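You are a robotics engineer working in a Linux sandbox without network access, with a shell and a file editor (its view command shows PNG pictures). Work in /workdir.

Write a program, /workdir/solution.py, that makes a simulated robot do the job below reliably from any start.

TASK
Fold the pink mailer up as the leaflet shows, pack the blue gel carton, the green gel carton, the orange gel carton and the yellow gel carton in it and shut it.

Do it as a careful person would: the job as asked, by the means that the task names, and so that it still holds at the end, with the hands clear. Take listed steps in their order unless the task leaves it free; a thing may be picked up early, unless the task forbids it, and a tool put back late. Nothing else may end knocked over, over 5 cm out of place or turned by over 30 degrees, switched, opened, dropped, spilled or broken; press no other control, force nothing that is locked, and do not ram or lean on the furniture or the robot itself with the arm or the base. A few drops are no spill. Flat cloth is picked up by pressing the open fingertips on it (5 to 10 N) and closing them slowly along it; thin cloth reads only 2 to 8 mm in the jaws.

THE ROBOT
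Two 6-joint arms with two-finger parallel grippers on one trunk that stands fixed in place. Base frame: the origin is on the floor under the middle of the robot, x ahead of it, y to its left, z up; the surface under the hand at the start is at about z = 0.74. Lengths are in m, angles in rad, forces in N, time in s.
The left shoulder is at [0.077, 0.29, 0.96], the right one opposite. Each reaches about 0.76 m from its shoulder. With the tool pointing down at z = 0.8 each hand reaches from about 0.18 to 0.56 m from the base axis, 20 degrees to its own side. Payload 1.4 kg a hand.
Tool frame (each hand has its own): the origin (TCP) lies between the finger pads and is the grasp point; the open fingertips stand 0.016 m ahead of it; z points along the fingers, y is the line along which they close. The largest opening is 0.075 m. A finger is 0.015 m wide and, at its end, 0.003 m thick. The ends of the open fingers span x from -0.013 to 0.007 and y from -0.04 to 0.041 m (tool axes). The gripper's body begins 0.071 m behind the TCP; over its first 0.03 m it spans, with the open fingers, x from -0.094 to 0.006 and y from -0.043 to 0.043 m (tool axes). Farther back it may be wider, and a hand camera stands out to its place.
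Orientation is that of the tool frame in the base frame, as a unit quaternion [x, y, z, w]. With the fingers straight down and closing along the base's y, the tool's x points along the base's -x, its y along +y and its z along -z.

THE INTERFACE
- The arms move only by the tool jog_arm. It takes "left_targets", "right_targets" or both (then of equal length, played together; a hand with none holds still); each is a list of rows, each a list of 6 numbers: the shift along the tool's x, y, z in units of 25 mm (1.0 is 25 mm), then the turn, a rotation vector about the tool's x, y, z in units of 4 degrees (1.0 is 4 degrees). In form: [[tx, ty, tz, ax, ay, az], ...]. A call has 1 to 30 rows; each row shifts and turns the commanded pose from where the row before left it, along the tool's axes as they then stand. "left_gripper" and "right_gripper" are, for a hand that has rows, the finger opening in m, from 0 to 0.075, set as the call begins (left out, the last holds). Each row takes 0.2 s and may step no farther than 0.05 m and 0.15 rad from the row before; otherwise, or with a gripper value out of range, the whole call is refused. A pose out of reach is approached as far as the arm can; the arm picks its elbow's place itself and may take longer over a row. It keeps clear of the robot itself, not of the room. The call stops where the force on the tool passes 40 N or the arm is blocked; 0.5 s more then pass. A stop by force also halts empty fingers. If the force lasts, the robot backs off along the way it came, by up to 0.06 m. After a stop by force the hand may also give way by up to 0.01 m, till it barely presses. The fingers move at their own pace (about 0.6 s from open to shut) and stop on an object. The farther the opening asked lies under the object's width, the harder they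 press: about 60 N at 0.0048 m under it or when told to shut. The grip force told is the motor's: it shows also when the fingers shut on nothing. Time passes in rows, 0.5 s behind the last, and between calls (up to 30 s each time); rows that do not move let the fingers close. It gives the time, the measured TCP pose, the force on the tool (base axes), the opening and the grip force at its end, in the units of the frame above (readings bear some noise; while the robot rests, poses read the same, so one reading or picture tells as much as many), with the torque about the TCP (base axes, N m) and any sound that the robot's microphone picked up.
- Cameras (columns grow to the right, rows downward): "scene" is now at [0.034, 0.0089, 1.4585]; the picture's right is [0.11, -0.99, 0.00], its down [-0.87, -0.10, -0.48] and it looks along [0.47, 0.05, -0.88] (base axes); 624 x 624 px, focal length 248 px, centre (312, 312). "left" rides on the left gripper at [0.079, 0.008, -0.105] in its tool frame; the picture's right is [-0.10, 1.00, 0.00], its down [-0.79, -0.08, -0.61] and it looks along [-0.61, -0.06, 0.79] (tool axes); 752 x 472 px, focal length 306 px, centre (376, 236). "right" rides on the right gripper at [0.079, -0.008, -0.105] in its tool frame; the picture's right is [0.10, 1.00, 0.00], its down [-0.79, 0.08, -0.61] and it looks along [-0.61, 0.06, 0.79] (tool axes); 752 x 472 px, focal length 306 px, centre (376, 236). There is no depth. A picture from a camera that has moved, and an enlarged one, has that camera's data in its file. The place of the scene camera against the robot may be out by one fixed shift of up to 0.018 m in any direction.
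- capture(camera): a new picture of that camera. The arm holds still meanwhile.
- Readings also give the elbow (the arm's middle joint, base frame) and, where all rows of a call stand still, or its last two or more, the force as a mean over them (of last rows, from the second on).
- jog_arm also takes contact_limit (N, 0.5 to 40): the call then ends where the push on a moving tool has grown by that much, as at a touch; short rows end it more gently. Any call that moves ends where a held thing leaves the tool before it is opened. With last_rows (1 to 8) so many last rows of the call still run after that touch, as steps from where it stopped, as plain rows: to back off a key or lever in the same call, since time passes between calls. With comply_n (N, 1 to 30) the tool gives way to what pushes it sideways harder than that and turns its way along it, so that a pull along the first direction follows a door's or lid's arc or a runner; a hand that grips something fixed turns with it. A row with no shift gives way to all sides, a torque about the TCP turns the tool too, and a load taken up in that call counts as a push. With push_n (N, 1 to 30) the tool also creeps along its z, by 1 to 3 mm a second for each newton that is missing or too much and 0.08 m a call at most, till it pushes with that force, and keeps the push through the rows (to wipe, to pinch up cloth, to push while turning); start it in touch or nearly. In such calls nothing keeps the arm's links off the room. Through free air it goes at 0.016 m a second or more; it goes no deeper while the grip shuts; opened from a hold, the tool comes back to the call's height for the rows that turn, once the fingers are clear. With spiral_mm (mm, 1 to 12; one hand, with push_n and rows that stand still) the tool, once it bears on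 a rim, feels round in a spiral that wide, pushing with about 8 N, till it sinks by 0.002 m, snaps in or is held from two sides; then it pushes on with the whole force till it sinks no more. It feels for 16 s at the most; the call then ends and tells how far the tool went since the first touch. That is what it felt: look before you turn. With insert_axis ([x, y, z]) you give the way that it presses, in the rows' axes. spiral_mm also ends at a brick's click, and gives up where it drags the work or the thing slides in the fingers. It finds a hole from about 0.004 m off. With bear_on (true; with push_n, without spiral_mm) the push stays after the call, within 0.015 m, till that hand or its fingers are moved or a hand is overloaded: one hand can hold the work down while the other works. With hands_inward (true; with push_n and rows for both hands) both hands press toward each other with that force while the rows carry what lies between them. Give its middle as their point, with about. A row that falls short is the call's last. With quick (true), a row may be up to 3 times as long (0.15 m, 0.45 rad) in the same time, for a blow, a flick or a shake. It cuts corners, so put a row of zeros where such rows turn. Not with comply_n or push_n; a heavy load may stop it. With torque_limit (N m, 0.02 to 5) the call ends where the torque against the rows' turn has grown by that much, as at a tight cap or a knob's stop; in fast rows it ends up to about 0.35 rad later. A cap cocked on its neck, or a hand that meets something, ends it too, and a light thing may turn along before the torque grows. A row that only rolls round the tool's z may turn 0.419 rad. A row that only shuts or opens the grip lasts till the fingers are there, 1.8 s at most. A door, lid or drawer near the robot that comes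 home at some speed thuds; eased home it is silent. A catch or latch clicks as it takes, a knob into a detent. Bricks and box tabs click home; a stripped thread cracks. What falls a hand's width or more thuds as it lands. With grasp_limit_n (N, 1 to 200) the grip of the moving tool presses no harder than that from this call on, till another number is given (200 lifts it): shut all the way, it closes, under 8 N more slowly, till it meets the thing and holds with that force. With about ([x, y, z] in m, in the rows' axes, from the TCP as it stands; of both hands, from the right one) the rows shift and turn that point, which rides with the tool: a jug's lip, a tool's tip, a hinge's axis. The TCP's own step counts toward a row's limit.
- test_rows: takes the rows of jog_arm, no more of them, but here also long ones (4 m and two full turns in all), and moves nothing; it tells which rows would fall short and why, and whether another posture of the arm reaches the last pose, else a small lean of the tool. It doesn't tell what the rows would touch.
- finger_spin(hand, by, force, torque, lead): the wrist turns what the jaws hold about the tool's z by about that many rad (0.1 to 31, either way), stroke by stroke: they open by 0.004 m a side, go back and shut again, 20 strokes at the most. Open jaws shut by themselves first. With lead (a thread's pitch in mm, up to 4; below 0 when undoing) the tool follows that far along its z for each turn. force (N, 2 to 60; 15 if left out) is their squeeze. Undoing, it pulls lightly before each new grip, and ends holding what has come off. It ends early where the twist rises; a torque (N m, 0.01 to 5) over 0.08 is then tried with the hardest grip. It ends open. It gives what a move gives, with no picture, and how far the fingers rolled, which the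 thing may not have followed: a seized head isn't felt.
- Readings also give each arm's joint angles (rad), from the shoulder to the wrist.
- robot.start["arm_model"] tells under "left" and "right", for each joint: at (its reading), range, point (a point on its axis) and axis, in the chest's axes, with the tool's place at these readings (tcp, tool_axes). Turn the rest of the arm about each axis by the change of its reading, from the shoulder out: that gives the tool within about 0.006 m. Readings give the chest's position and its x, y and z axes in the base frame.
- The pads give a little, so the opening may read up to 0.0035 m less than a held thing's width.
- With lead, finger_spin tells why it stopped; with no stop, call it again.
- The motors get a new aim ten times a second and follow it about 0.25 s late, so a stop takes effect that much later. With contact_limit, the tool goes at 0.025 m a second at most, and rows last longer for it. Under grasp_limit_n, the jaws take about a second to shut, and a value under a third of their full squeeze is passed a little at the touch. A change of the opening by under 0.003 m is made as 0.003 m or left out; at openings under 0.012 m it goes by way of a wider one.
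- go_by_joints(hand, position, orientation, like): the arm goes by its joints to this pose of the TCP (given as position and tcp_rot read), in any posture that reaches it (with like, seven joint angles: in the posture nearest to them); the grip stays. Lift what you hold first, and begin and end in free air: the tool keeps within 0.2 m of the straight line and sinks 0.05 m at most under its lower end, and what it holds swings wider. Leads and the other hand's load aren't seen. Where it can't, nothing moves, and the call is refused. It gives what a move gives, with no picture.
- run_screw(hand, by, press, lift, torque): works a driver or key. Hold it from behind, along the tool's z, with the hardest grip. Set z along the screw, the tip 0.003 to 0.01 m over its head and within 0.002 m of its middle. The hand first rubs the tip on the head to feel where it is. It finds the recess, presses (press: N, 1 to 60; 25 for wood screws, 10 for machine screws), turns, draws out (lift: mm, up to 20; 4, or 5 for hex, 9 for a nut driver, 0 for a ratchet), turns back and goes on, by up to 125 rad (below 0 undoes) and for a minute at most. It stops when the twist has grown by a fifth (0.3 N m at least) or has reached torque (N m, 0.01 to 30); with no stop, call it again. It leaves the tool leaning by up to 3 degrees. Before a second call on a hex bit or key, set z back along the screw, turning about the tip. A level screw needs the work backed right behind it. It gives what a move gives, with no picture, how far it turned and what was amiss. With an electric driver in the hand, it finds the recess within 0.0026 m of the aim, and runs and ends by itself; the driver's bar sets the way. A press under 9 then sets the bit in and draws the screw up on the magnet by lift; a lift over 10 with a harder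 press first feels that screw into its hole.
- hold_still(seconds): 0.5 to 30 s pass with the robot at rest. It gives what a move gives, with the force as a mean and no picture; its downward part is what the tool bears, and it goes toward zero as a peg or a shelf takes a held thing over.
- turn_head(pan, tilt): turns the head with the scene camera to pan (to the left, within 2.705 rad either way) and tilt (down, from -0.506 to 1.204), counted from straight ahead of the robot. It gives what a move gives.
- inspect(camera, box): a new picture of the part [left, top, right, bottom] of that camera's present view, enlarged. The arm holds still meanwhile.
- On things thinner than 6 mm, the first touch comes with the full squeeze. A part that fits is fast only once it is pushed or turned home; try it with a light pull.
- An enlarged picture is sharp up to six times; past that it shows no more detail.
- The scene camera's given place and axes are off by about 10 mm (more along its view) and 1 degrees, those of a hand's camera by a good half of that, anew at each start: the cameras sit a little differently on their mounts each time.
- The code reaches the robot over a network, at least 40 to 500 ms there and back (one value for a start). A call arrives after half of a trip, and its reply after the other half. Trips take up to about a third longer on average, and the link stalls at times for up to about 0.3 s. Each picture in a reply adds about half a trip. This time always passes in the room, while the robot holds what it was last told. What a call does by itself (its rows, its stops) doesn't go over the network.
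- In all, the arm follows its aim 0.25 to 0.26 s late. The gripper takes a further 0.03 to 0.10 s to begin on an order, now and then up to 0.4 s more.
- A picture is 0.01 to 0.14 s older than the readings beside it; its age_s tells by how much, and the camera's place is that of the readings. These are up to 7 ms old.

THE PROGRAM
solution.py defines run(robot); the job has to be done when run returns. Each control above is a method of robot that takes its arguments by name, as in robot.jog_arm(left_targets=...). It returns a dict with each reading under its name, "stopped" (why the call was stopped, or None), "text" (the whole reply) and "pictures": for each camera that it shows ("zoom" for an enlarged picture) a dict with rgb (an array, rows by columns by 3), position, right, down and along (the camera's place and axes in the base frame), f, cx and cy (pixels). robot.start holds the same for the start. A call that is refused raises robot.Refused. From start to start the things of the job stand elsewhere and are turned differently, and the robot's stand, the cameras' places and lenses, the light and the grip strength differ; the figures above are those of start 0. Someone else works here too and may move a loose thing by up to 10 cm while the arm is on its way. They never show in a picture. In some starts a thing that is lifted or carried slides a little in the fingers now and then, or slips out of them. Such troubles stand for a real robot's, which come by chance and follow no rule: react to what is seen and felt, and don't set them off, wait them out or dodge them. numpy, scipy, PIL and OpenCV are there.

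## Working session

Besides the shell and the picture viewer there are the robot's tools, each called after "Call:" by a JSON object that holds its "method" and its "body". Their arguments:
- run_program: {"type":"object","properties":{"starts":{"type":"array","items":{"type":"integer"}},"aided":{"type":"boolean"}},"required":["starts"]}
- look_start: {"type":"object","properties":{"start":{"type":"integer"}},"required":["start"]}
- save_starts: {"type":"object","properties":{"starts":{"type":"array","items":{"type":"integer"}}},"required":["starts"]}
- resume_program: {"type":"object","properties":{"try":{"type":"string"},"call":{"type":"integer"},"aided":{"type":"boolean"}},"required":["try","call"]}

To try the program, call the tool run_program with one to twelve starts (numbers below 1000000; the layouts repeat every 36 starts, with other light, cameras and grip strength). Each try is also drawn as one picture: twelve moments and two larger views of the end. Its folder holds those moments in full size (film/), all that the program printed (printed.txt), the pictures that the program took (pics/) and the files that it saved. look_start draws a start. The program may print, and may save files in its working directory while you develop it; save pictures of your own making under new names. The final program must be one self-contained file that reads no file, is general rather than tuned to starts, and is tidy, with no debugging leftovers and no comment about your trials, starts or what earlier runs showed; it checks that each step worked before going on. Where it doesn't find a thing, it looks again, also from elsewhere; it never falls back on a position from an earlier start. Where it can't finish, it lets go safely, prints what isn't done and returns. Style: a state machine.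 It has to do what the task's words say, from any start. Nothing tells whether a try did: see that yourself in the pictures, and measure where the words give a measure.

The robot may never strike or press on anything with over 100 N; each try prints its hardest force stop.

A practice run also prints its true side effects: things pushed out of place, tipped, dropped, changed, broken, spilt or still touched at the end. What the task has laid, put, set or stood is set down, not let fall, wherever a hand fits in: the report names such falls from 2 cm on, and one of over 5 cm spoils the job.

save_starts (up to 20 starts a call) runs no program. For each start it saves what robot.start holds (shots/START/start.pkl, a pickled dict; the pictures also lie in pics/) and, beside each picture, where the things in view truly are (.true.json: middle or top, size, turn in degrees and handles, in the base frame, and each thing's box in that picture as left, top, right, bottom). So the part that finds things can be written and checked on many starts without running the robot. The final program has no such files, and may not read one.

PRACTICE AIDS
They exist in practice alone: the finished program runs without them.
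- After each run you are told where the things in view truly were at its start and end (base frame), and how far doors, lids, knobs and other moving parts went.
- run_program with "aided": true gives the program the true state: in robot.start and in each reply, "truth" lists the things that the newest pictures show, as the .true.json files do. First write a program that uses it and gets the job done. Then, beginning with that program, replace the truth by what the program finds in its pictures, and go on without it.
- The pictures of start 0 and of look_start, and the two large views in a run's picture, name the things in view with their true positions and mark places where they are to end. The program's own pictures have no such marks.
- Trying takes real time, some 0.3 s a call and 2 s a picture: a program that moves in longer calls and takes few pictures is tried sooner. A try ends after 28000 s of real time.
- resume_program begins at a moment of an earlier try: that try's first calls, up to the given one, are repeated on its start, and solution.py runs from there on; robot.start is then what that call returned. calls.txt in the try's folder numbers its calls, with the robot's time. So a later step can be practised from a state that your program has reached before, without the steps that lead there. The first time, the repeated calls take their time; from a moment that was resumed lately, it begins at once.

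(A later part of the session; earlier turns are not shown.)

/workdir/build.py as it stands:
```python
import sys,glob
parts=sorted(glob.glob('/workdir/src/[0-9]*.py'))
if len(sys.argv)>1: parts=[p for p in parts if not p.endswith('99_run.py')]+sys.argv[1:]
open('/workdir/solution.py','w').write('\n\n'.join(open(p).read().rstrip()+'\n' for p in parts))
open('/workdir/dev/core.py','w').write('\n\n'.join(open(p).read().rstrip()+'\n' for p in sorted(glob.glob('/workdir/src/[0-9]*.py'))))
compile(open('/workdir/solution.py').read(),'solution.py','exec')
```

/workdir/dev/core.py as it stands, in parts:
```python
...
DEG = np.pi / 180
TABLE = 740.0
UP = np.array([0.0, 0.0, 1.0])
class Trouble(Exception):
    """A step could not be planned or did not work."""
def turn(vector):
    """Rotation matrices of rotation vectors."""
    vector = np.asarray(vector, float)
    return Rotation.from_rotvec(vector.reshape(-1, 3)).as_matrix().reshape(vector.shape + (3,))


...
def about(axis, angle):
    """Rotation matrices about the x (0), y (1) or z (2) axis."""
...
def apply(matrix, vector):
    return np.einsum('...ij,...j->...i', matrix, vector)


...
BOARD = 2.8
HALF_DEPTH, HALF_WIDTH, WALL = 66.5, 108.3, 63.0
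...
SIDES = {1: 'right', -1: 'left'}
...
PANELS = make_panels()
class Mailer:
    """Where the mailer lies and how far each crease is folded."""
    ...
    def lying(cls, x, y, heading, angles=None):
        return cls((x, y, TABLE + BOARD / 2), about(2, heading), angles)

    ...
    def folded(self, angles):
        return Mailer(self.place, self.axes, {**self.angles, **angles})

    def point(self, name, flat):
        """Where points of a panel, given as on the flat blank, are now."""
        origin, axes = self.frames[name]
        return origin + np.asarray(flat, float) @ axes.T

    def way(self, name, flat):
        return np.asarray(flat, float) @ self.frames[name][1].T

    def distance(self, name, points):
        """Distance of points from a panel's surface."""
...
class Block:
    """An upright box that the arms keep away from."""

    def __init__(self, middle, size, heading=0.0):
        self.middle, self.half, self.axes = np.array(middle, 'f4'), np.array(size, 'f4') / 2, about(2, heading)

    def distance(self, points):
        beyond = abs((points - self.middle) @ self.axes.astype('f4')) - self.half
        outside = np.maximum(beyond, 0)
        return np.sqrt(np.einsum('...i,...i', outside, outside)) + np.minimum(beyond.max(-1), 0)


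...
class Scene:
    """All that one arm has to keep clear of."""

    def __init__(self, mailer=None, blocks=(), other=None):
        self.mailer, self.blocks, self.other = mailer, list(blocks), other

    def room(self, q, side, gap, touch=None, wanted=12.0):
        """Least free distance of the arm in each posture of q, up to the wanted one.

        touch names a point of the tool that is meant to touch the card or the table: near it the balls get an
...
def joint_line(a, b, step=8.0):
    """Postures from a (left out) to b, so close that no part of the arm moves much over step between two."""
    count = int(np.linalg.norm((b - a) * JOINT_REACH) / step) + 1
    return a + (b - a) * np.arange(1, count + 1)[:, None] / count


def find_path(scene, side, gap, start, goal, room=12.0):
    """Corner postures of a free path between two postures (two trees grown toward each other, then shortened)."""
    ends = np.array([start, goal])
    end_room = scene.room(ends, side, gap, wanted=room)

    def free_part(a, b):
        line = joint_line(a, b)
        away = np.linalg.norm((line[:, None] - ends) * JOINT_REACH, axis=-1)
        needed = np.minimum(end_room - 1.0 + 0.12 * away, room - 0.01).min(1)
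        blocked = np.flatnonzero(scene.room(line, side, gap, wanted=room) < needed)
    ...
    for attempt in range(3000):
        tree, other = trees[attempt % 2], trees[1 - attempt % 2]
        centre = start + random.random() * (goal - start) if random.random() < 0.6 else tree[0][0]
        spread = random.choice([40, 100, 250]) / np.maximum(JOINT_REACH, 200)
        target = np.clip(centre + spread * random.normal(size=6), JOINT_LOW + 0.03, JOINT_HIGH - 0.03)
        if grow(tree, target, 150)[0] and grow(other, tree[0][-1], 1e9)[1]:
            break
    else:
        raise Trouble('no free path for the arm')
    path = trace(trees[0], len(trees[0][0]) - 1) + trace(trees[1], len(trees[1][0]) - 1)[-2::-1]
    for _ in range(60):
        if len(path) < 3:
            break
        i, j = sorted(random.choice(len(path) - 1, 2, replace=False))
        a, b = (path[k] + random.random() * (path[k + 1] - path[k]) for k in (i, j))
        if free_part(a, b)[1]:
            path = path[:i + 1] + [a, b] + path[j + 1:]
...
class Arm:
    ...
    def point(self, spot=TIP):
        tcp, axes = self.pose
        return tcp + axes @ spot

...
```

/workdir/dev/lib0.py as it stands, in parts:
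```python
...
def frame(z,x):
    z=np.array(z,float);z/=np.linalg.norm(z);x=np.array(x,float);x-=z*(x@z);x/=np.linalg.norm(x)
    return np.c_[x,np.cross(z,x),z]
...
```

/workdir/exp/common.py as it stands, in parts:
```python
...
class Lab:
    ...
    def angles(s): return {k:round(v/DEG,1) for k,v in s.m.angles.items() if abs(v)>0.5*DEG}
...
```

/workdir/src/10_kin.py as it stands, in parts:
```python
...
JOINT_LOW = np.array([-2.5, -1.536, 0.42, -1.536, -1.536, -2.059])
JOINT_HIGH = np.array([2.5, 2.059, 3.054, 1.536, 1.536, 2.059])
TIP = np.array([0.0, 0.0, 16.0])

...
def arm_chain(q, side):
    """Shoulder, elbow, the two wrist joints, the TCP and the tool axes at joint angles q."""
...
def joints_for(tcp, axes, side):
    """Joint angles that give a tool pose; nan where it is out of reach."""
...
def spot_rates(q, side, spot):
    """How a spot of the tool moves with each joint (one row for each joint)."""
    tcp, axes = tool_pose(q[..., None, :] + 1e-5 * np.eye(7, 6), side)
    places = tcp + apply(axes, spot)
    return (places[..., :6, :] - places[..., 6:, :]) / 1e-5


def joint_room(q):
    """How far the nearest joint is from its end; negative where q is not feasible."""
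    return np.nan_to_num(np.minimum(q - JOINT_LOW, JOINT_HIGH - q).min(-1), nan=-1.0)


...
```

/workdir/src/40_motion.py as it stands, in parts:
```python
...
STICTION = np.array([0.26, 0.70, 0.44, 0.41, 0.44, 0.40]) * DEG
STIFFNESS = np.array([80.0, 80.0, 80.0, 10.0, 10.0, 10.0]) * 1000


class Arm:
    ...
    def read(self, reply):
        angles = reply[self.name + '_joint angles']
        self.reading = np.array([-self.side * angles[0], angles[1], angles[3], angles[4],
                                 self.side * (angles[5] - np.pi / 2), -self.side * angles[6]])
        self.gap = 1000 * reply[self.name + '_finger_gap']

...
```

View /workdir/pics/top0.png

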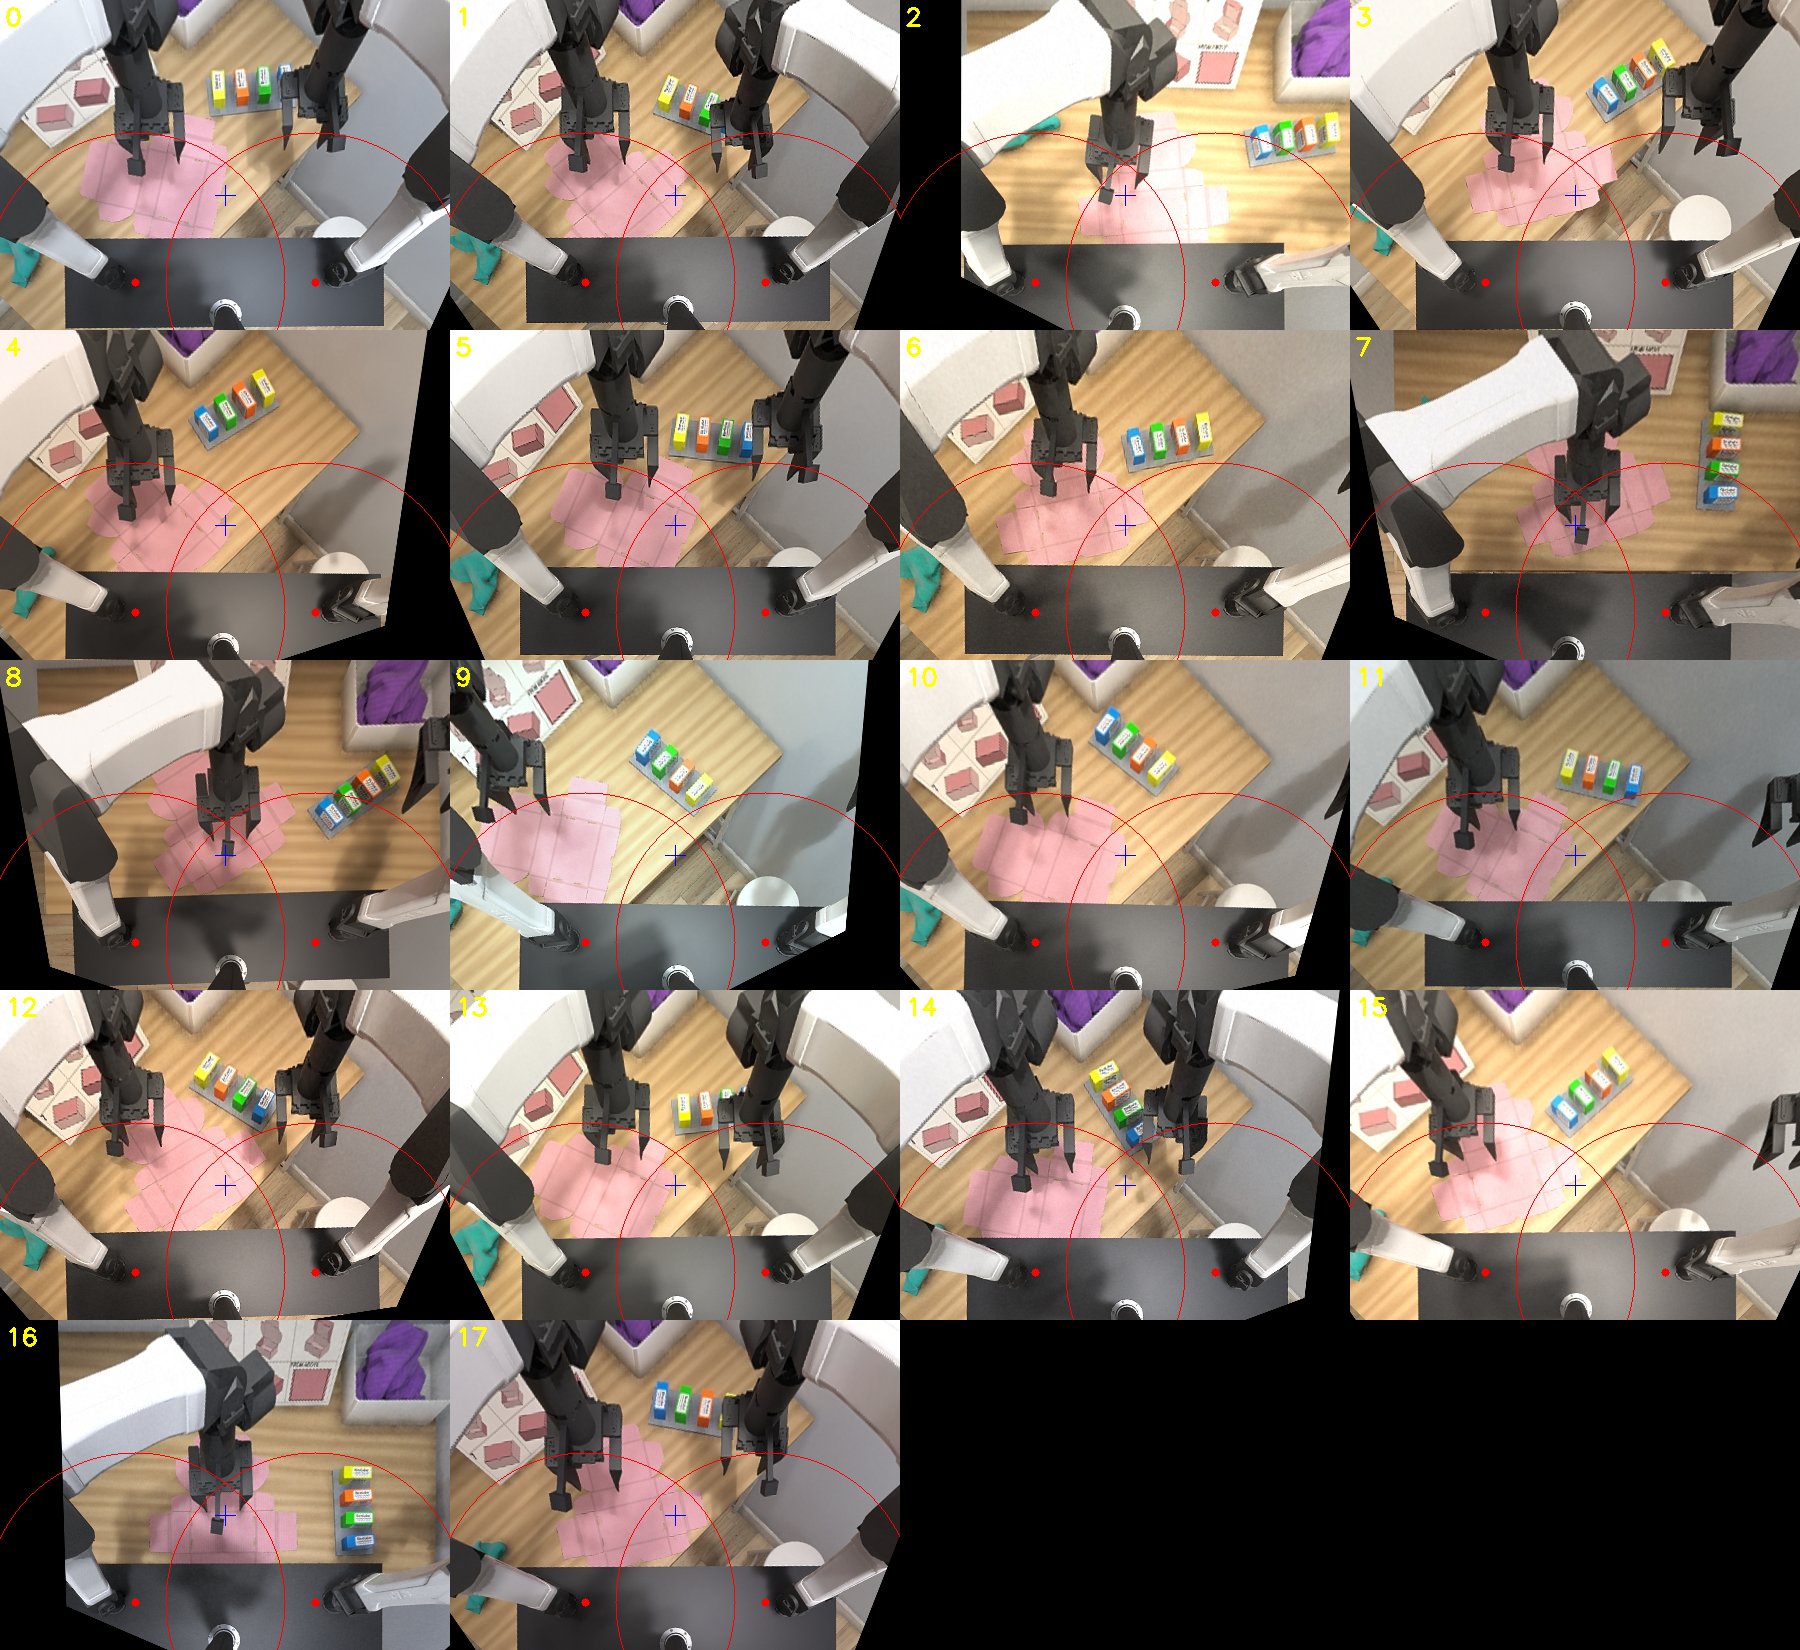

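```bash
cd /workdir
cat > src/30_world.py <<'EOF'
# ---------------------------------------------------------------- room for the arms
# An arm is a set of balls; the fingers, which have to work close to the card, get many small ones.

def finger_balls():
    balls = []
    for z, thickness, count in ((14.5, 3, 3), (9, 4, 3), (2, 5, 4), (-6, 6.5, 4), (-15, 8.5, 4), (-26, 12, 4),
                                (-38, 16, 4), (-52, 21, 4), (-63, 22, 4)):
        back = max(-7 - 1.04 * (16 - z), -92)
        for x in np.linspace(7 - thickness / 2, back + thickness / 2 + 1.5, count):
            balls.append((x, thickness / 2, z, thickness / 2))
    return np.array(balls)


FINE_FINGER = finger_balls()
ROUGH_FINGER = np.array([(0, 2, 10, 8), (-8, 3, -8, 15), (-10, 7, -36, 19), (-42, 7, -36, 17), (-10, 11, -60, 19),
                         (-45, 11, -60, 19), (-76, 11, -60, 17)], float)
PALM = np.array([(x, y, -86, 16) for x in (-78, -55, -32, -10) for y in (-28, 0, 28)]
                + [(-44, 0, -114, 31), (-44, 0, -140, 31), (-44, 0, -168, 37), (86, 0, -118, 23)]
                + [(x, 0, -126, 12) for x in (0, 20, 40, 60)], float)
LINKS = np.array([(0, 0.35, 45), (0, 0.6, 45), (0, 0.82, 48), (1, 0.0, 55), (1, 0.25, 45), (1, 0.45, 38),
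                  (1, 0.62, 36), (1, 0.8, 36), (2, 0.0, 40), (2, 0.5, 38)])


def hand_balls(gap, finger=ROUGH_FINGER):
    """The hand's balls in the tool frame (x, y, z, radius), the fingers' first."""
    finger = finger + (0, gap / 2, 0, 0)
    return np.vstack([finger, finger * (1, -1, 1, 1), PALM])


def placed(balls, tcp, axes):
    middles = tcp[..., None, :] + balls[:, :3] @ np.swapaxes(axes, -1, -2)
    return np.concatenate([middles, np.broadcast_to(balls[:, 3:], middles.shape[:-1] + (1,))], -1).astype('f4')


def link_balls(joints):
    joints, link = np.stack(joints, -2), LINKS[:, 0].astype(int)
    middles = joints[..., link, :] + LINKS[:, 1:2] * (joints[..., link + 1, :] - joints[..., link, :])
    return np.concatenate([middles, np.broadcast_to(LINKS[:, 2:], middles.shape[:-1] + (1,))], -1).astype('f4')


def arm_balls(q, side, gap):
    joints, tcp, axes = arm_chain(q, side)
    return np.concatenate([placed(hand_balls(gap), tcp, axes), link_balls(joints)], -2)


def card_room(mailer, balls, wanted, names=PANELS):
    """Free distance of each ball from the named panels and the table, exact up to the wanted one."""
    points, radii = np.ascontiguousarray(balls[..., :3]).reshape(-1, 3), balls[..., 3].ravel()
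    result = points[:, 2] - TABLE
    for name in names:
        origin, axes = mailer.frames[name]
        near = np.flatnonzero(abs(points @ axes[:, 2].astype('f4') - np.float32(origin @ axes[:, 2]))
                              < radii + (wanted + BOARD))
        if len(near):
            result[near] = np.minimum(result[near], mailer.distance(name, points[near]))
    return (result - radii).reshape(balls.shape[:-1])


def hand_room(mailer, tcp, axes, gap, wanted, touch=False, held=()):
    """Least free distance of the hand from the card and the table.

    With touch, the fingers get an allowance that fades with the distance from their tips. Panels that are held
    or pushed along don't count for the fingers.
    """
    balls = hand_balls(gap, FINE_FINGER)
    fingers = 2 * len(FINE_FINGER)
    room = card_room(mailer, placed(balls[fingers:], tcp, axes), wanted).min(-1)
    away = np.linalg.norm(balls[:fingers, ::2] - TIP[::2], axis=1)
    allowance = touch * np.clip(wanted + 1 - 0.16 * np.maximum(away - 8, 0), 0, None)
    free = room > 0
    room[free] = np.minimum(room[free], (allowance + card_room(
        mailer, placed(balls[:fingers], tcp[free], axes[free]), wanted, PANELS.keys() - set(held))).min(-1))
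    return np.minimum(room, wanted)


def ball_room(balls, others, wanted):
    """Free distance of each ball from a set of other balls, exact up to the wanted one."""
    flat = balls.reshape(-1, 4)
    low, high = (others[:, :3] - others[:, 3:]).min(0), (others[:, :3] + others[:, 3:]).max(0)
    near = np.flatnonzero(np.maximum(low - flat[:, :3], flat[:, :3] - high).max(1) < flat[:, 3] + wanted)
    result = np.full(len(flat), 1e3, 'f4')
    centre = others[0, :3]
    far = others[:, :3] - centre
    for part in np.array_split(near, 1 + len(near) * len(others) // 1000000):
        own = flat[part, :3] - centre
        squares = (own ** 2).sum(1)[:, None] + (far ** 2).sum(1) - 2 * own @ far.T
        result[part] = (np.sqrt(np.maximum(squares, 0)) - others[:, 3]).min(1, initial=1e3) - flat[part, 3]
    return result.reshape(balls.shape[:-1])


class Block:
    """An upright box that the arms keep away from."""

    def __init__(self, middle, size, heading=0.0):
        self.middle, self.half = np.array(middle, 'f4'), np.array(size, 'f4') / 2
        self.axes = about(2, heading).astype('f4')

    def room(self, balls):
        beyond = abs((balls[..., :3] - self.middle) @ self.axes) - self.half
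        outside = np.maximum(beyond, 0)
        return np.sqrt(np.einsum('...i,...i', outside, outside)) - balls[..., 3]


TRUNK = [Block((30, 0, 820), (270, 860, 160)), Block((0, 0, 1200), (90, 90, 700)),
         Block((60, 300, 940), (110, 110, 140)), Block((60, -300, 940), (110, 110, 140))]
ARM_GAP = 14.0


class Scene:
    """All that one arm has to keep clear of."""

    def __init__(self, mailer, blocks=(), other=None, load=None):
        self.mailer, self.blocks, self.other, self.load = mailer, list(blocks), other, load

    def outer_room(self, q, side, gap, wanted):
        """Least free distance from all but the card and the table."""
        balls = arm_balls(q, side, gap)
        room = np.min([block.room(balls[:, :-len(LINKS)]).min(1) for block in TRUNK], axis=0)
        for block in self.blocks:
            room = np.minimum(room, block.room(balls).min(1))
        if self.other is not None:
            room = np.minimum(room, ball_room(balls, self.other, wanted + ARM_GAP).min(1) - ARM_GAP)
        return room

    def room(self, q, side, gap, wanted):
        """Least free distance of the arm and its load in each posture of q, up to the wanted one."""
        joints, tcp, axes = arm_chain(q, side)
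        rest = link_balls(joints)
        room = np.minimum(self.outer_room(q, side, gap, wanted), hand_room(self.mailer, tcp, axes, gap, wanted))
        if self.load is not None:
            load = placed(self.load, tcp, axes)
            rest = np.concatenate([rest, load], 1)
            room = np.min([room] + [block.room(load).min(1) for block in TRUNK + self.blocks], axis=0)
        return np.minimum(room, card_room(self.mailer, rest, wanted).min(1))


JOINT_REACH = np.array([450.0, 500.0, 400.0, 260.0, 190.0, 90.0])


def joint_line(a, b, step=8.0):
    """Postures from a (left out) to b, so close that no part of the arm moves much over step between two."""
    count = int(np.linalg.norm((b - a) * JOINT_REACH) / step) + 1
    return a + (b - a) * np.arange(1, count + 1)[:, None] / count


def find_path(scene, side, gap, start, goal, room=20.0):
    """Corner postures of a free path between two postures (two trees grown toward each other, then shortened)."""
    ends = np.array([start, goal])
    end_room = scene.room(ends, side, gap, room)

    def free_part(a, b):
        line = joint_line(a, b)
        away = np.linalg.norm((line[:, None] - ends) * JOINT_REACH, axis=-1)
        needed = np.minimum(end_room - 1.5 + 0.1 * away, room - 0.01).min(1)
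        blocked = np.flatnonzero(scene.room(line, side, gap, room) < needed)
        return (line, True) if not len(blocked) else (line[:blocked[0]], False)

    def trace(tree, index):
        return [] if index < 0 else trace(tree, tree[1][index]) + [tree[0][index]]

    def grow(tree, target, limit):
        spans = np.linalg.norm((np.array(tree[0]) - target) * JOINT_REACH, axis=1)
        near = int(spans.argmin())
        share = min(1.0, limit / max(spans[near], 1e-6))
        line, whole = free_part(tree[0][near], tree[0][near] + share * (target - tree[0][near]))
        if len(line):
            tree[0].append(line[-1] if whole else line[len(line) // 2])
            tree[1].append(near)
        return len(line) > 0, whole and share == 1.0

    if free_part(start, goal)[1]:
        return [start, goal]
    random = np.random.default_rng(0)
    trees = ([start], [-1]), ([goal], [-1])
    for attempt in range(3000):
        tree, other = trees[attempt % 2], trees[1 - attempt % 2]
        centre = start + random.random() * (goal - start) if random.random() < 0.6 else tree[0][0]
        spread = random.choice([40, 100, 250]) / np.maximum(JOINT_REACH, 200)
        target = np.clip(centre + spread * random.normal(size=6), JOINT_LOW + 0.03, JOINT_HIGH - 0.03)
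        if grow(tree, target, 150)[0] and grow(other, tree[0][-1], 1e9)[1]:
            break
    else:
        raise Trouble('no free path for the arm')
    path = trace(trees[0], len(trees[0][0]) - 1) + trace(trees[1], len(trees[1][0]) - 1)[-2::-1]
    for _ in range(40):
        if len(path) < 3:
            break
        i, j = sorted(random.choice(len(path) - 1, 2, replace=False))
        a, b = (path[k] + random.random() * (path[k + 1] - path[k]) for k in (i, j))
        if free_part(a, b)[1]:
            path = path[:i + 1] + [a, b] + path[j + 1:]
    return path
EOF
cat > src/35_tracks.py <<'EOF'
# ---------------------------------------------------------------- tracks
# A track is a row of stations in the mailer's frame. Each station offers the same number of tool poses (ways); the
# planner picks one way for each station, changing between neighbouring ways only.

WANTED_ROOM, LEAST_ROOM, WANTED_JOINT_ROOM, LEAST_JOINT_ROOM = 12.0, 5.0, 0.3, 0.07


def tool_grid():
    """Orientations of a tool that points down or aslant, and for each its neighbours."""
    ways = []
    for tilt in np.arange(0, 73, 12) * DEG:
        for heading in np.linspace(0, 2 * np.pi, max(1, round(28 * np.sin(tilt))), endpoint=False):
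            lean = turn(tilt * np.array([np.cos(heading), np.sin(heading), 0]))
            ways.append(lean @ about(2, np.arange(20) * np.pi / 10) @ about(1, np.pi))
    ways = np.concatenate(ways)
    quaternions = Rotation.from_matrix(ways).as_quat().astype('f4')
    nearness = abs(quaternions @ quaternions.T)
    neighbours = np.argsort(-nearness, axis=1)[:, :13]
    apart = 2 * np.arccos(np.minimum(np.take_along_axis(nearness, neighbours, 1), 1))
    return ways, neighbours, 3 * apart ** 2


GRID, GRID_NEIGHBOURS, GRID_STEP_COST = tool_grid()


def at_origin(angles):
    return Mailer.lying(0, 0, 0, angles)


def shortfall(value, wanted, least):
    """0 from the wanted value up, 1 at the least one and infinite below it."""
    return np.where(value >= least, (np.maximum(wanted - value, 0) / (wanted - least)) ** 2, np.inf)


class Station:
    """Tool poses to choose from, the mailer's shape meanwhile and the force that the fingertips are to exert."""

    def __init__(self, mailer, tips, axes, gap=0.0, touch=True, held=(), force=None, cost=0.0):
        self.mailer, self.gap, self.touch, self.held, self.force = mailer, gap, touch, held, force
        self.axes = axes
        self.tcp = tips - axes @ TIP
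        self.cost = cost + self.hand_cost(mailer)

    def hand_cost(self, mailer):
        room = hand_room(mailer, self.tcp, self.axes, self.gap, WANTED_ROOM, self.touch, self.held)
        return shortfall(room, WANTED_ROOM, LEAST_ROOM)


class Plan:
    """One arm's way along a track."""

    def __init__(self, track, side, ways, q, cost):
        self.track, self.side, self.ways, self.q, self.cost = track, side, ways, q, cost

    def balls(self):
        return np.concatenate([arm_balls(q, self.side, station.gap) for q, station in zip(self.q, self.track.stations)])


class Track:
    def __init__(self, stations, neighbours=None, step_cost=None, **facts):
        count = len(stations[0].tcp)
        self.stations, self.facts = stations, facts
        self.neighbours = np.arange(count)[:, None] if neighbours is None else neighbours
        self.step_cost = np.zeros(self.neighbours.shape) if step_cost is None else step_cost
        self.cost = self.pruned(np.array([station.cost for station in stations]))

    def pruned(self, cost):
        """The costs, with the ways ruled out that no chain through all stations uses."""
        for order in (range(len(cost)), range(len(cost) - 1, -1, -1)):
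            for before, now in zip(order, order[1:]):
                cost[now][np.isinf(cost[before][self.neighbours]).all(1)] = np.inf
        return cost

    def solve(self, mailer, side, blocks=(), other=None):
        """The cheapest plan for one arm with the mailer where it lies, or None."""
        cost, postures = self.cost.copy(), np.zeros(self.cost.shape + (6,))
        shift = mailer.place * (1, 1, 0)
        for k, station in enumerate(self.stations):
            ways = np.flatnonzero(np.isfinite(cost[k] + (cost[k - 1][self.neighbours].min(1) if k else 0)))
            postures[k, ways] = joints_for(station.tcp[ways] @ mailer.axes.T + shift,
                                           mailer.axes @ station.axes[ways], side)
            cost[k] += shortfall(joint_room(postures[k]), WANTED_JOINT_ROOM, LEAST_JOINT_ROOM)
            if np.isinf(cost[k]).all():
                return None
        cost, scene = self.pruned(cost), Scene(mailer, blocks, other)
        checked = np.zeros(cost.shape, bool)
        for breadth in (0.3, 1.0, 3.0, np.inf):
            through, ways = self.cheapest(cost)
            if ways is None or checked[np.arange(len(ways)), ways].all():
                break
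            for k, station in enumerate(self.stations):
                new = np.flatnonzero(~checked[k] & (through[k] < through[k].min() + breadth))
                if len(new):
                    cost[k, new] += self.arm_cost(station, scene, side, postures[k, new])
                    checked[k, new] = True
        through, ways = self.cheapest(cost)
        if ways is None:
            return None
        return Plan(self, side, ways, postures[np.arange(len(ways)), ways], through[0].min() / len(ways))

    @staticmethod
    def arm_cost(station, scene, side, q):
        """What it costs that the arm comes near things, or that the command for a push comes near its limits."""
        shape = scene.mailer.folded(station.mailer.angles)
        room = np.minimum(scene.outer_room(q, side, station.gap, WANTED_ROOM),
                          card_room(shape, link_balls(arm_chain(q, side)[0]), WANTED_ROOM).min(1))
        cost = shortfall(room, WANTED_ROOM, LEAST_ROOM)
        if station.force is not None:
            command = q + spot_rates(q, side, TIP) @ (scene.mailer.axes @ station.force) / STIFFNESS
            cost += shortfall(joint_room(command), 0.1, 0.04) + 2 * ((command - q) ** 2).sum(1)
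            cost += shortfall(Scene(None).outer_room(command, side, station.gap, WANTED_ROOM), WANTED_ROOM, LEAST_ROOM)
        return cost

    def cheapest(self, cost):
        """The cost of the best chain through each way of each station, and the best chain."""
        ahead, behind = cost.copy(), cost.copy()
        for k in range(1, len(cost)):
            behind[k] += (behind[k - 1][self.neighbours] + self.step_cost).min(1)
            ahead[-1 - k] += (ahead[-k][self.neighbours] + self.step_cost).min(1)
        if np.isinf(ahead[0]).all():
            return None, None
        ways = [ahead[0].argmin()]
        for k in range(1, len(cost)):
            near = self.neighbours[ways[-1]]
            ways.append(near[(ahead[k][near] + self.step_cost[ways[-1]]).argmin()])
        return ahead + behind - np.where(np.isinf(cost), 0, cost), np.array(ways)


def solve_pair(work, hold, mailer, side, blocks):
    """Plans for a working arm and for the other arm, which holds the mailer down; None if they don't fit together."""
    first, holder = work.solve(mailer, side, blocks), hold.solve(mailer, -side, blocks)
    if not (first and holder):
        return None
    pairs = [(first, hold.solve(mailer, -side, blocks, first.balls()))]
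    if not pairs[0][1] or pairs[0][1].cost > holder.cost + 0.3:
        pairs.append((work.solve(mailer, side, blocks, holder.balls()), holder))
    return min((pair for pair in pairs if all(pair)), key=lambda pair: pair[0].cost + pair[1].cost, default=None)
EOF
python3 - <<'EOF'
s=open('/workdir/src/40_motion.py').read()
s=s.replace("STIFFNESS = np.array([80.0, 80.0, 80.0, 10.0, 10.0, 10.0]) * 1000\n","")
open('/workdir/src/40_motion.py','w').write(s)
s=open('/workdir/src/10_kin.py').read()
s=s.replace("TIP = np.array","STIFFNESS = np.array([80.0, 80.0, 80.0, 10.0, 10.0, 10.0]) * 1000\nTIP = np.array")
open('/workdir/src/10_kin.py','w').write(s)
EOF
```

```text
(no output)
```

```bash
cd /workdir && python3 - <<'EOF'
s=open('src/30_world.py').read()
s=s.replace("""    With touch, the fingers get an allowance that fades with the distance from their tips. Panels that are held
    or pushed along don't count for the fingers.
""","""    With touch, the fingers get an allowance that fades with the distance from their tips. Held panels don't count.
""")
s=s.replace("""    fingers = 2 * len(FINE_FINGER)
    room = card_room(mailer, placed(balls[fingers:], tcp, axes), wanted).min(-1)""","""    fingers, names = 2 * len(FINE_FINGER), PANELS.keys() - set(held)
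    room = card_room(mailer, placed(balls[fingers:], tcp, axes), wanted, names).min(-1)""")
s=s.replace("wanted, PANELS.keys() - set(held))).min(-1))","wanted, names)).min(-1))")
open('src/30_world.py','w').write(s)
s=open('src/35_tracks.py').read()
s=s.replace("""force=None, cost=0.0):
        self.mailer, self.gap, self.touch, self.held, self.force = mailer, gap, touch, held, force
        self.axes = axes
""","""force=None, cost=0.0, spot=None):
        self.mailer, self.gap, self.touch, self.held, self.force = mailer, gap, touch, held, force
        self.axes, self.spot = axes, spot
""")
open('src/35_tracks.py','w').write(s)
EOF
cat > src/37_moves.py <<'EOF'
# ---------------------------------------------------------------- the tracks of the single folds

OVERFOLD = 140 * DEG
PRY_PRESS, HOLD_PRESS, PRY_BACK = 24.0, 18.0, 4.0


def combinations(*choices):
    return [column.ravel() for column in np.meshgrid(*choices, indexing='ij')]


def tip_reach(axes, normal):
    """How far a fingertip stands out from its middle in some direction."""
    return (5.5 * abs(axes[..., 0] @ normal) + 2.0 * abs(axes[..., 1] @ normal))[..., None]


def on_outside(mailer, name, flat, axes, away=0.0):
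    """Where the shut fingertips are when they touch a point on the outer face of a panel."""
    normal = -mailer.way(name, UP)
    return mailer.point(name, flat) + normal * (BOARD / 2 + away + tip_reach(axes, normal))


def panel_spot(name, out, along):
    """The flat point of a panel that lies so far out from its crease and at that place along it."""
    panel = PANELS[name]
    return panel.hinge + np.multiply.outer(out, panel.outward) + np.multiply.outer(along, abs(panel.axis))


def jaw_axes(closing, pointing, sign, lean):
    """Tools that close along a line and, from pointing one way, lean about that line."""
    y = np.multiply.outer(sign, closing)
    z = np.multiply.outer(np.cos(lean), pointing) + np.multiply.outer(np.sin(lean), np.cross(closing, pointing))
    return np.stack([np.cross(y, z), y, z], -1)


def pry_track(angles, name, length, places, top):
    """One finger presses the parent just behind the crease, the other takes the edge, and the hand rolls over."""
    mailer, panel = at_origin(angles), PANELS[name]
    sign, lean, along = combinations([1, -1], np.arange(-30, 41, 10) * DEG, places)
    axes = jaw_axes(panel.outward, -UP, sign, lean)
    width = length + PRY_BACK
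    anchor = panel_spot(name, -PRY_BACK, along) + UP * (TABLE + BOARD + 5.5 * abs(np.sin(lean))[:, None])

    def station(roll, gap, up=0.0, **more):
        rolled = turn(roll * panel.axis)
        return Station(mailer.folded({name: max(roll, angles.get(name, 0))}),
                       anchor + rolled @ panel.outward * gap / 2 + UP * up, rolled @ axes, gap, held=[name], **more)

    level, open_gap = -BOARD / width, min(75.0, width + 7)
    stations = [station(level, open_gap, 30, touch=False, cost=2 * lean ** 2), station(level, open_gap, 3)]
    stations += [station(roll, width, force=-UP * PRY_PRESS) for roll in np.linspace(level, top, 6)]
    return Track(stations + [station(top, open_gap, 30, touch=False)], name=name, width=width)


def hold_track(shapes, spots):
    """The shut fingers press the base down while the mailer goes through some shapes."""
    ways = GRID[(GRID[:, 2, 2] < -0.45) & (np.arange(len(GRID)) % 2 == 0)]
    spots = np.array(spots, float)
    axes = np.tile(ways, (len(spots), 1, 1))
    tips = np.repeat(np.c_[spots, np.full(len(spots), TABLE + BOARD)], len(ways), 0) + UP * tip_reach(axes, UP)
    press = Station(shapes[0], tips, axes, force=-UP * HOLD_PRESS)
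    for shape in shapes[1:]:
        press.cost = np.maximum(press.cost, press.hand_cost(shape))
    above = [Station(shape, tips + UP * 25, axes, touch=False) for shape in (shapes[0], shapes[-1])]
    return Track([above[0], press, above[1]])


def free_track(stations, **facts):
    return Track(stations, GRID_NEIGHBOURS, GRID_STEP_COST, **facts)


def hook_stations(mailer, name, length, along, depth):
    """The shut fingertips slide in under an edge that stands a little above the table."""
    rest = mailer.angles[name]
    stations = []
    for out, height, lead in ((length + 25, 22, 0), (length + 12, 4, 0), (length - depth / 2, 3, 8 * DEG),
                              (length - depth, 4, 16 * DEG)):
        tips = panel_spot(name, out, along) + UP * (TABLE + height + tip_reach(GRID, UP))
        stations.append(Station(mailer.folded({name: rest + lead}), tips, GRID, touch=height < 20))
    return stations


def swing_stations(mailer, name, spot, angles, push, lead_until=0.0):
    """The fingertips push on the outer face of a panel through some angles."""
    stations = []
    for angle in angles:
        shape = mailer.folded({name: angle})
        stations.append(Station(shape.folded({name: angle + 0.4 * max(lead_until - angle, 0)}),
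                                on_outside(shape, name, spot, GRID), GRID, force=push * shape.way(name, UP)))
    return stations


def leave_stations(mailer, name, spot, angles):
    """The fingertips let a panel spring back through some angles and come away from it."""
    stations = swing_stations(mailer, name, spot, angles, 0.0)
    shape = stations[-1].mailer
    return stations + [Station(shape, on_outside(shape, name, spot, GRID, 14) - GRID[:, :, 2] * 10, GRID, touch=False)]


def front_track(angles, along):
    mailer, spot = at_origin(angles), panel_spot('front', 45.0, along)
    stations = hook_stations(mailer, 'front', WALL, along, 16)
    stations += swing_stations(mailer, 'front', spot, np.linspace(22 * DEG, OVERFOLD, 9), 5.0, 70 * DEG)
    return free_track(stations + leave_stations(mailer, 'front', spot, np.array([120, 100, 82]) * DEG))


def ear_track(angles, name):
    mailer = at_origin(angles)
    spot = panel_spot(name, 48.0, np.sign(PANELS[name].middle[1]) * (HALF_DEPTH + 30))
    stations = leave_stations(mailer, name, spot, [angles.get(name, 0)])[1:]
    stations += swing_stations(mailer, name, spot, np.linspace(angles.get(name, 0), 132 * DEG, 10), 3.0)
    return free_track(stations + leave_stations(mailer, name, spot, np.array([115, 97, 80]) * DEG))


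def pinch_track(shapes, name, out, places, slants, folds, gap=24.0):
    """The fingers pinch a panel by its faces and take it through some shapes.

    folds gives for each shape the range of angles that the pinched panel's own crease may have.
    """
    steps = np.arange(min(low for low, _ in folds), max(high for _, high in folds) + DEG, 10 * DEG)
    sign, slant, along, fold = combinations([1, -1], slants, places, steps)
    panel = PANELS[name]
    grip = jaw_axes(UP, -panel.outward, sign, slant)
    flat = panel_spot(name, out, along) + grip @ TIP

    def station(shape, span, back=0.0, **more):
        origin, parent = shape.frames[panel.parent]
        own = parent @ turn(np.multiply.outer(fold, panel.axis))
        tips = origin + parent @ panel.hinge + apply(own, flat - panel.hinge - back * grip[:, :, 2])
        allowed = (fold > span[0] - 5.01 * DEG) & (fold < span[1] + 5.01 * DEG)
        return Station(shape, tips, own @ grip, held=[name], cost=np.where(allowed, 0, np.inf), **more)

    stations = [station(shapes[0], folds[0], 55, gap=gap, touch=False), station(shapes[0], folds[0], gap=gap)]
    stations += [station(shape, span, gap=BOARD) for shape, span in zip(shapes, folds)]
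    stations += [station(shapes[-1], folds[-1], gap=gap), station(shapes[-1], folds[-1], 55, gap=gap, touch=False)]
    index = np.arange(len(fold))
    change = np.clip(index[:, None] % len(steps) + np.arange(-2, 3), 0, len(steps) - 1) - index[:, None] % len(steps)
    return Track(stations, index[:, None] + change, 0.02 * change ** 2, fold=fold)


def back_track(angles, wing):
    mailer, rest = at_origin(angles), angles[wing]
    backs = np.array([0, 15, 30, 45, 60, 75, 90, 105, 120, 130, 140, 120, 100, 83]) * DEG
    folds = [(rest, rest)] + [(0, rest + 10 * DEG)] * 7 + [(0, 10 * DEG)] * 6
    return pinch_track([mailer.folded({'back': back}) for back in backs], wing, 36.0, [200.0, 215.0],
                       np.arange(-60, 61, 15) * DEG, folds)


ROLL_SHAPES = np.array([(12, 6, 24), (24, 12, 30), (37, 18, 35), (50, 24, 40), (62, 30, 45), (73, 37, 50), (83, 45, 55),
                        (90, 54, 61), (90, 63, 68), (90, 72, 76), (90, 81, 83), (90, 90, 90)]) * DEG


def roll_track(angles, side):
    """One finger lifts the side flap and rolls it over; the other comes to lie outside the outer wall."""
    outer, top, inner = (f'{SIDES[side]} {part}' for part in ('outer', 'top', 'inner'))
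    mailer, panel = at_origin(angles), PANELS[inner]
    tilts = np.arange(0, 65, 8) * DEG
    sign, lean, along, tilt = combinations([1, -1], np.arange(-40, 41, 10) * DEG, [-30.0, -12.0, 10.0], tilts)
    upright = jaw_axes(panel.outward, -UP, sign, lean)
    tilted = turn(np.multiply.outer(-tilt, panel.axis))
    axes, across = tilted @ upright, tilted @ panel.outward
    stations = []
    for out, height, lead in ((86, 22, 0), (73, 4, 0), (53, 3, 8 * DEG), (45, 4, 16 * DEG)):
        tips = panel_spot(inner, out, along) + UP * (TABLE + height + tip_reach(axes, UP))
        stations.append(Station(mailer.folded({inner: angles[inner] + lead}), tips, axes, touch=height < 20))
    for shape_angles in ROLL_SHAPES:
        shape, total = mailer.folded(dict(zip((outer, top, inner), shape_angles))), shape_angles.sum()
        tips = on_outside(shape, inner, panel_spot(inner, 36.0, along), axes)
        if total < 130 * DEG:
            stations.append(Station(shape.folded({inner: shape_angles[2] + 0.4 * max(70 * DEG - total, 0)}), tips, axes))
            continue
        normal = -shape.way(outer, UP)
        gap = (BOARD / 2 - (tips - shape.point(outer, PANELS[outer].hinge)) @ normal) / (across @ normal)
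        best = np.argmin(abs(tilt - np.clip(0.45 * (260 * DEG - total), 0, 48 * DEG)))
        gap = float(np.clip(gap[best], 9.5, 70))
        stations.append(Station(shape, tips + across * gap / 2, axes, gap, held=[outer, top, inner],
                                cost=np.where(abs(tilt - tilt[best]) < DEG, 0, np.inf)))
    middle = tips + across * gap / 2
    stations += [Station(shape, middle + UP * up, axes, 30.0, touch=up == 0, held=[outer, top, inner]) for up in (0, 60)]
    index = np.arange(len(tilt))
    change = np.clip(index[:, None] % len(tilts) + np.arange(-2, 3), 0, len(tilts) - 1) - index[:, None] % len(tilts)
    return Track(stations, index[:, None] + change, 0.02 * change ** 2)
EOF
cat > dev/feas.py <<'EOF'
import sys,time,pickle; sys.path.insert(0,'/workdir/dev')
from core import *
np.set_printoptions(suppress=True,precision=1,linewidth=200)
def shapes_of(t,idx=None):
    n=len(t.stations); return [t.stations[i].mailer for i in (idx or [0,n//3,n//2,n-5,n-1])]
def grid(us,vs): return [(u,v) for u in us for v in vs]
def steps():
    S={}; A={}
    for sd,nm in SIDES.items():
        w=nm+' wing'; S['pry '+w]=[(pry_track({},w,54,[196.,210,224],52*DEG),None)]
        t=back_track({w:30*DEG},w); S['back '+nm]=[(t,hold_track(shapes_of(t,[0,8,10,12,17]),grid([-75,-25,25,75],[-50,-15])))]
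    A['back']=83*DEG
    S['pry front']=[(pry_track(A,'front',63,[-90.,-60,-30,30,60,90],35*DEG),None)]
    S['front']=[]
    for u in(-70,70):
        t=front_track({**A,'front':17*DEG},u); S['front'].append((t,hold_track(shapes_of(t),grid([-75,-25,25,75],[10,40]))))
    A['front']=83*DEG
    for e in('left front ear','left back ear','right front ear','right back ear'):
        t=ear_track(A,e); S[e]=[(t,hold_track(shapes_of(t),grid([-60,-20,20,60],[-25,0,25])))]; A[e]=80*DEG
    for sd,nm in SIDES.items():
        S['pry '+nm]=[(pry_track(A,nm+' inner',60.8,[-10.,10],40*DEG),None)]
        t=roll_track({**A,nm+' inner':18*DEG},sd); S['roll '+nm]=[(t,hold_track(shapes_of(t,[0,11,12,15]),grid([-sd*75,-sd*40,0],[-25,0,25])))]
    return S
def best(opts,m,blocks=()):
    out=[]
    for t,h in opts:
        for side in(1,-1):
            if h is None:
                p=t.solve(m,side,blocks)
                if p: out.append((p.cost,side))
            else:
                p=solve_pair(t,h,m,side,blocks)
                if p: out.append((p[0].cost+p[1].cost,side))
    return min(out) if out else None
if __name__=='__main__':
    t0=time.time(); S=steps(); print('build',time.time()-t0)
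    for k,o in S.items():
        print(k,[np.isfinite(t.cost).sum(1).tolist() for t,h in o],[np.isfinite(h.cost).sum(1)[0] for t,h in o if h])
EOF
python3 build.py exp/common.py && python3 dev/feas.py
```

```text
build 3.571915626525879
pry right wing [[39, 39, 39, 39, 39, 39, 39, 39, 39]] []
back right [[11, 11, 11, 42, 52, 55, 55, 55, 55, 43, 21, 21, 17, 21, 22, 22, 22, 22]] [np.int64(115)]
pry left wing [[39, 39, 39, 39, 39, 39, 39, 39, 39]] []
back left [[11, 11, 11, 42, 52, 55, 55, 55, 55, 43, 21, 21, 17, 21, 22, 22, 22, 22]] [np.int64(115)]
pry front [[90, 90, 90, 90, 90, 90, 90, 90, 90]] []
front [[1281, 933, 765, 500, 663, 890, 1035, 1126, 1139, 1118, 1083, 1024, 914, 1055, 1056, 910, 827], [1281, 933, 765, 500, 663, 890, 1035, 1126, 1139, 1119, 1083, 1024, 914, 1055, 1056, 910, 827]] [np.int64(282), np.int64(282)]
left front ear [[724, 806, 915, 950, 901, 858, 770, 694, 623, 576, 532, 562, 581, 626, 675]] [np.int64(792)]
left back ear [[469, 411, 457, 501, 551, 579, 554, 514, 441, 374, 312, 371, 424, 470, 537]] [np.int64(827)]
right front ear [[724, 806, 915, 950, 901, 858, 770, 694, 622, 575, 530, 562, 581, 628, 675]] [np.int64(614)]
right back ear [[469, 411, 457, 501, 550, 579, 554, 514, 441, 374, 311, 371, 424, 471, 537]] [np.int64(649)]
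pry right [[0, 0, 0, 0, 0, 0, 0, 0, 0]] []
roll right [[45, 44, 41, 31, 34, 38, 35, 25, 5, 5, 5, 5, 5, 5, 5, 5, 15, 25]] [np.int64(437)]
pry left [[0, 0, 0, 0, 0, 0, 0, 0, 0]] []
roll left [[45, 44, 41, 31, 34, 38, 35, 25, 5, 5, 5, 5, 5, 5, 5, 5, 15, 25]] [np.int64(437)]
```

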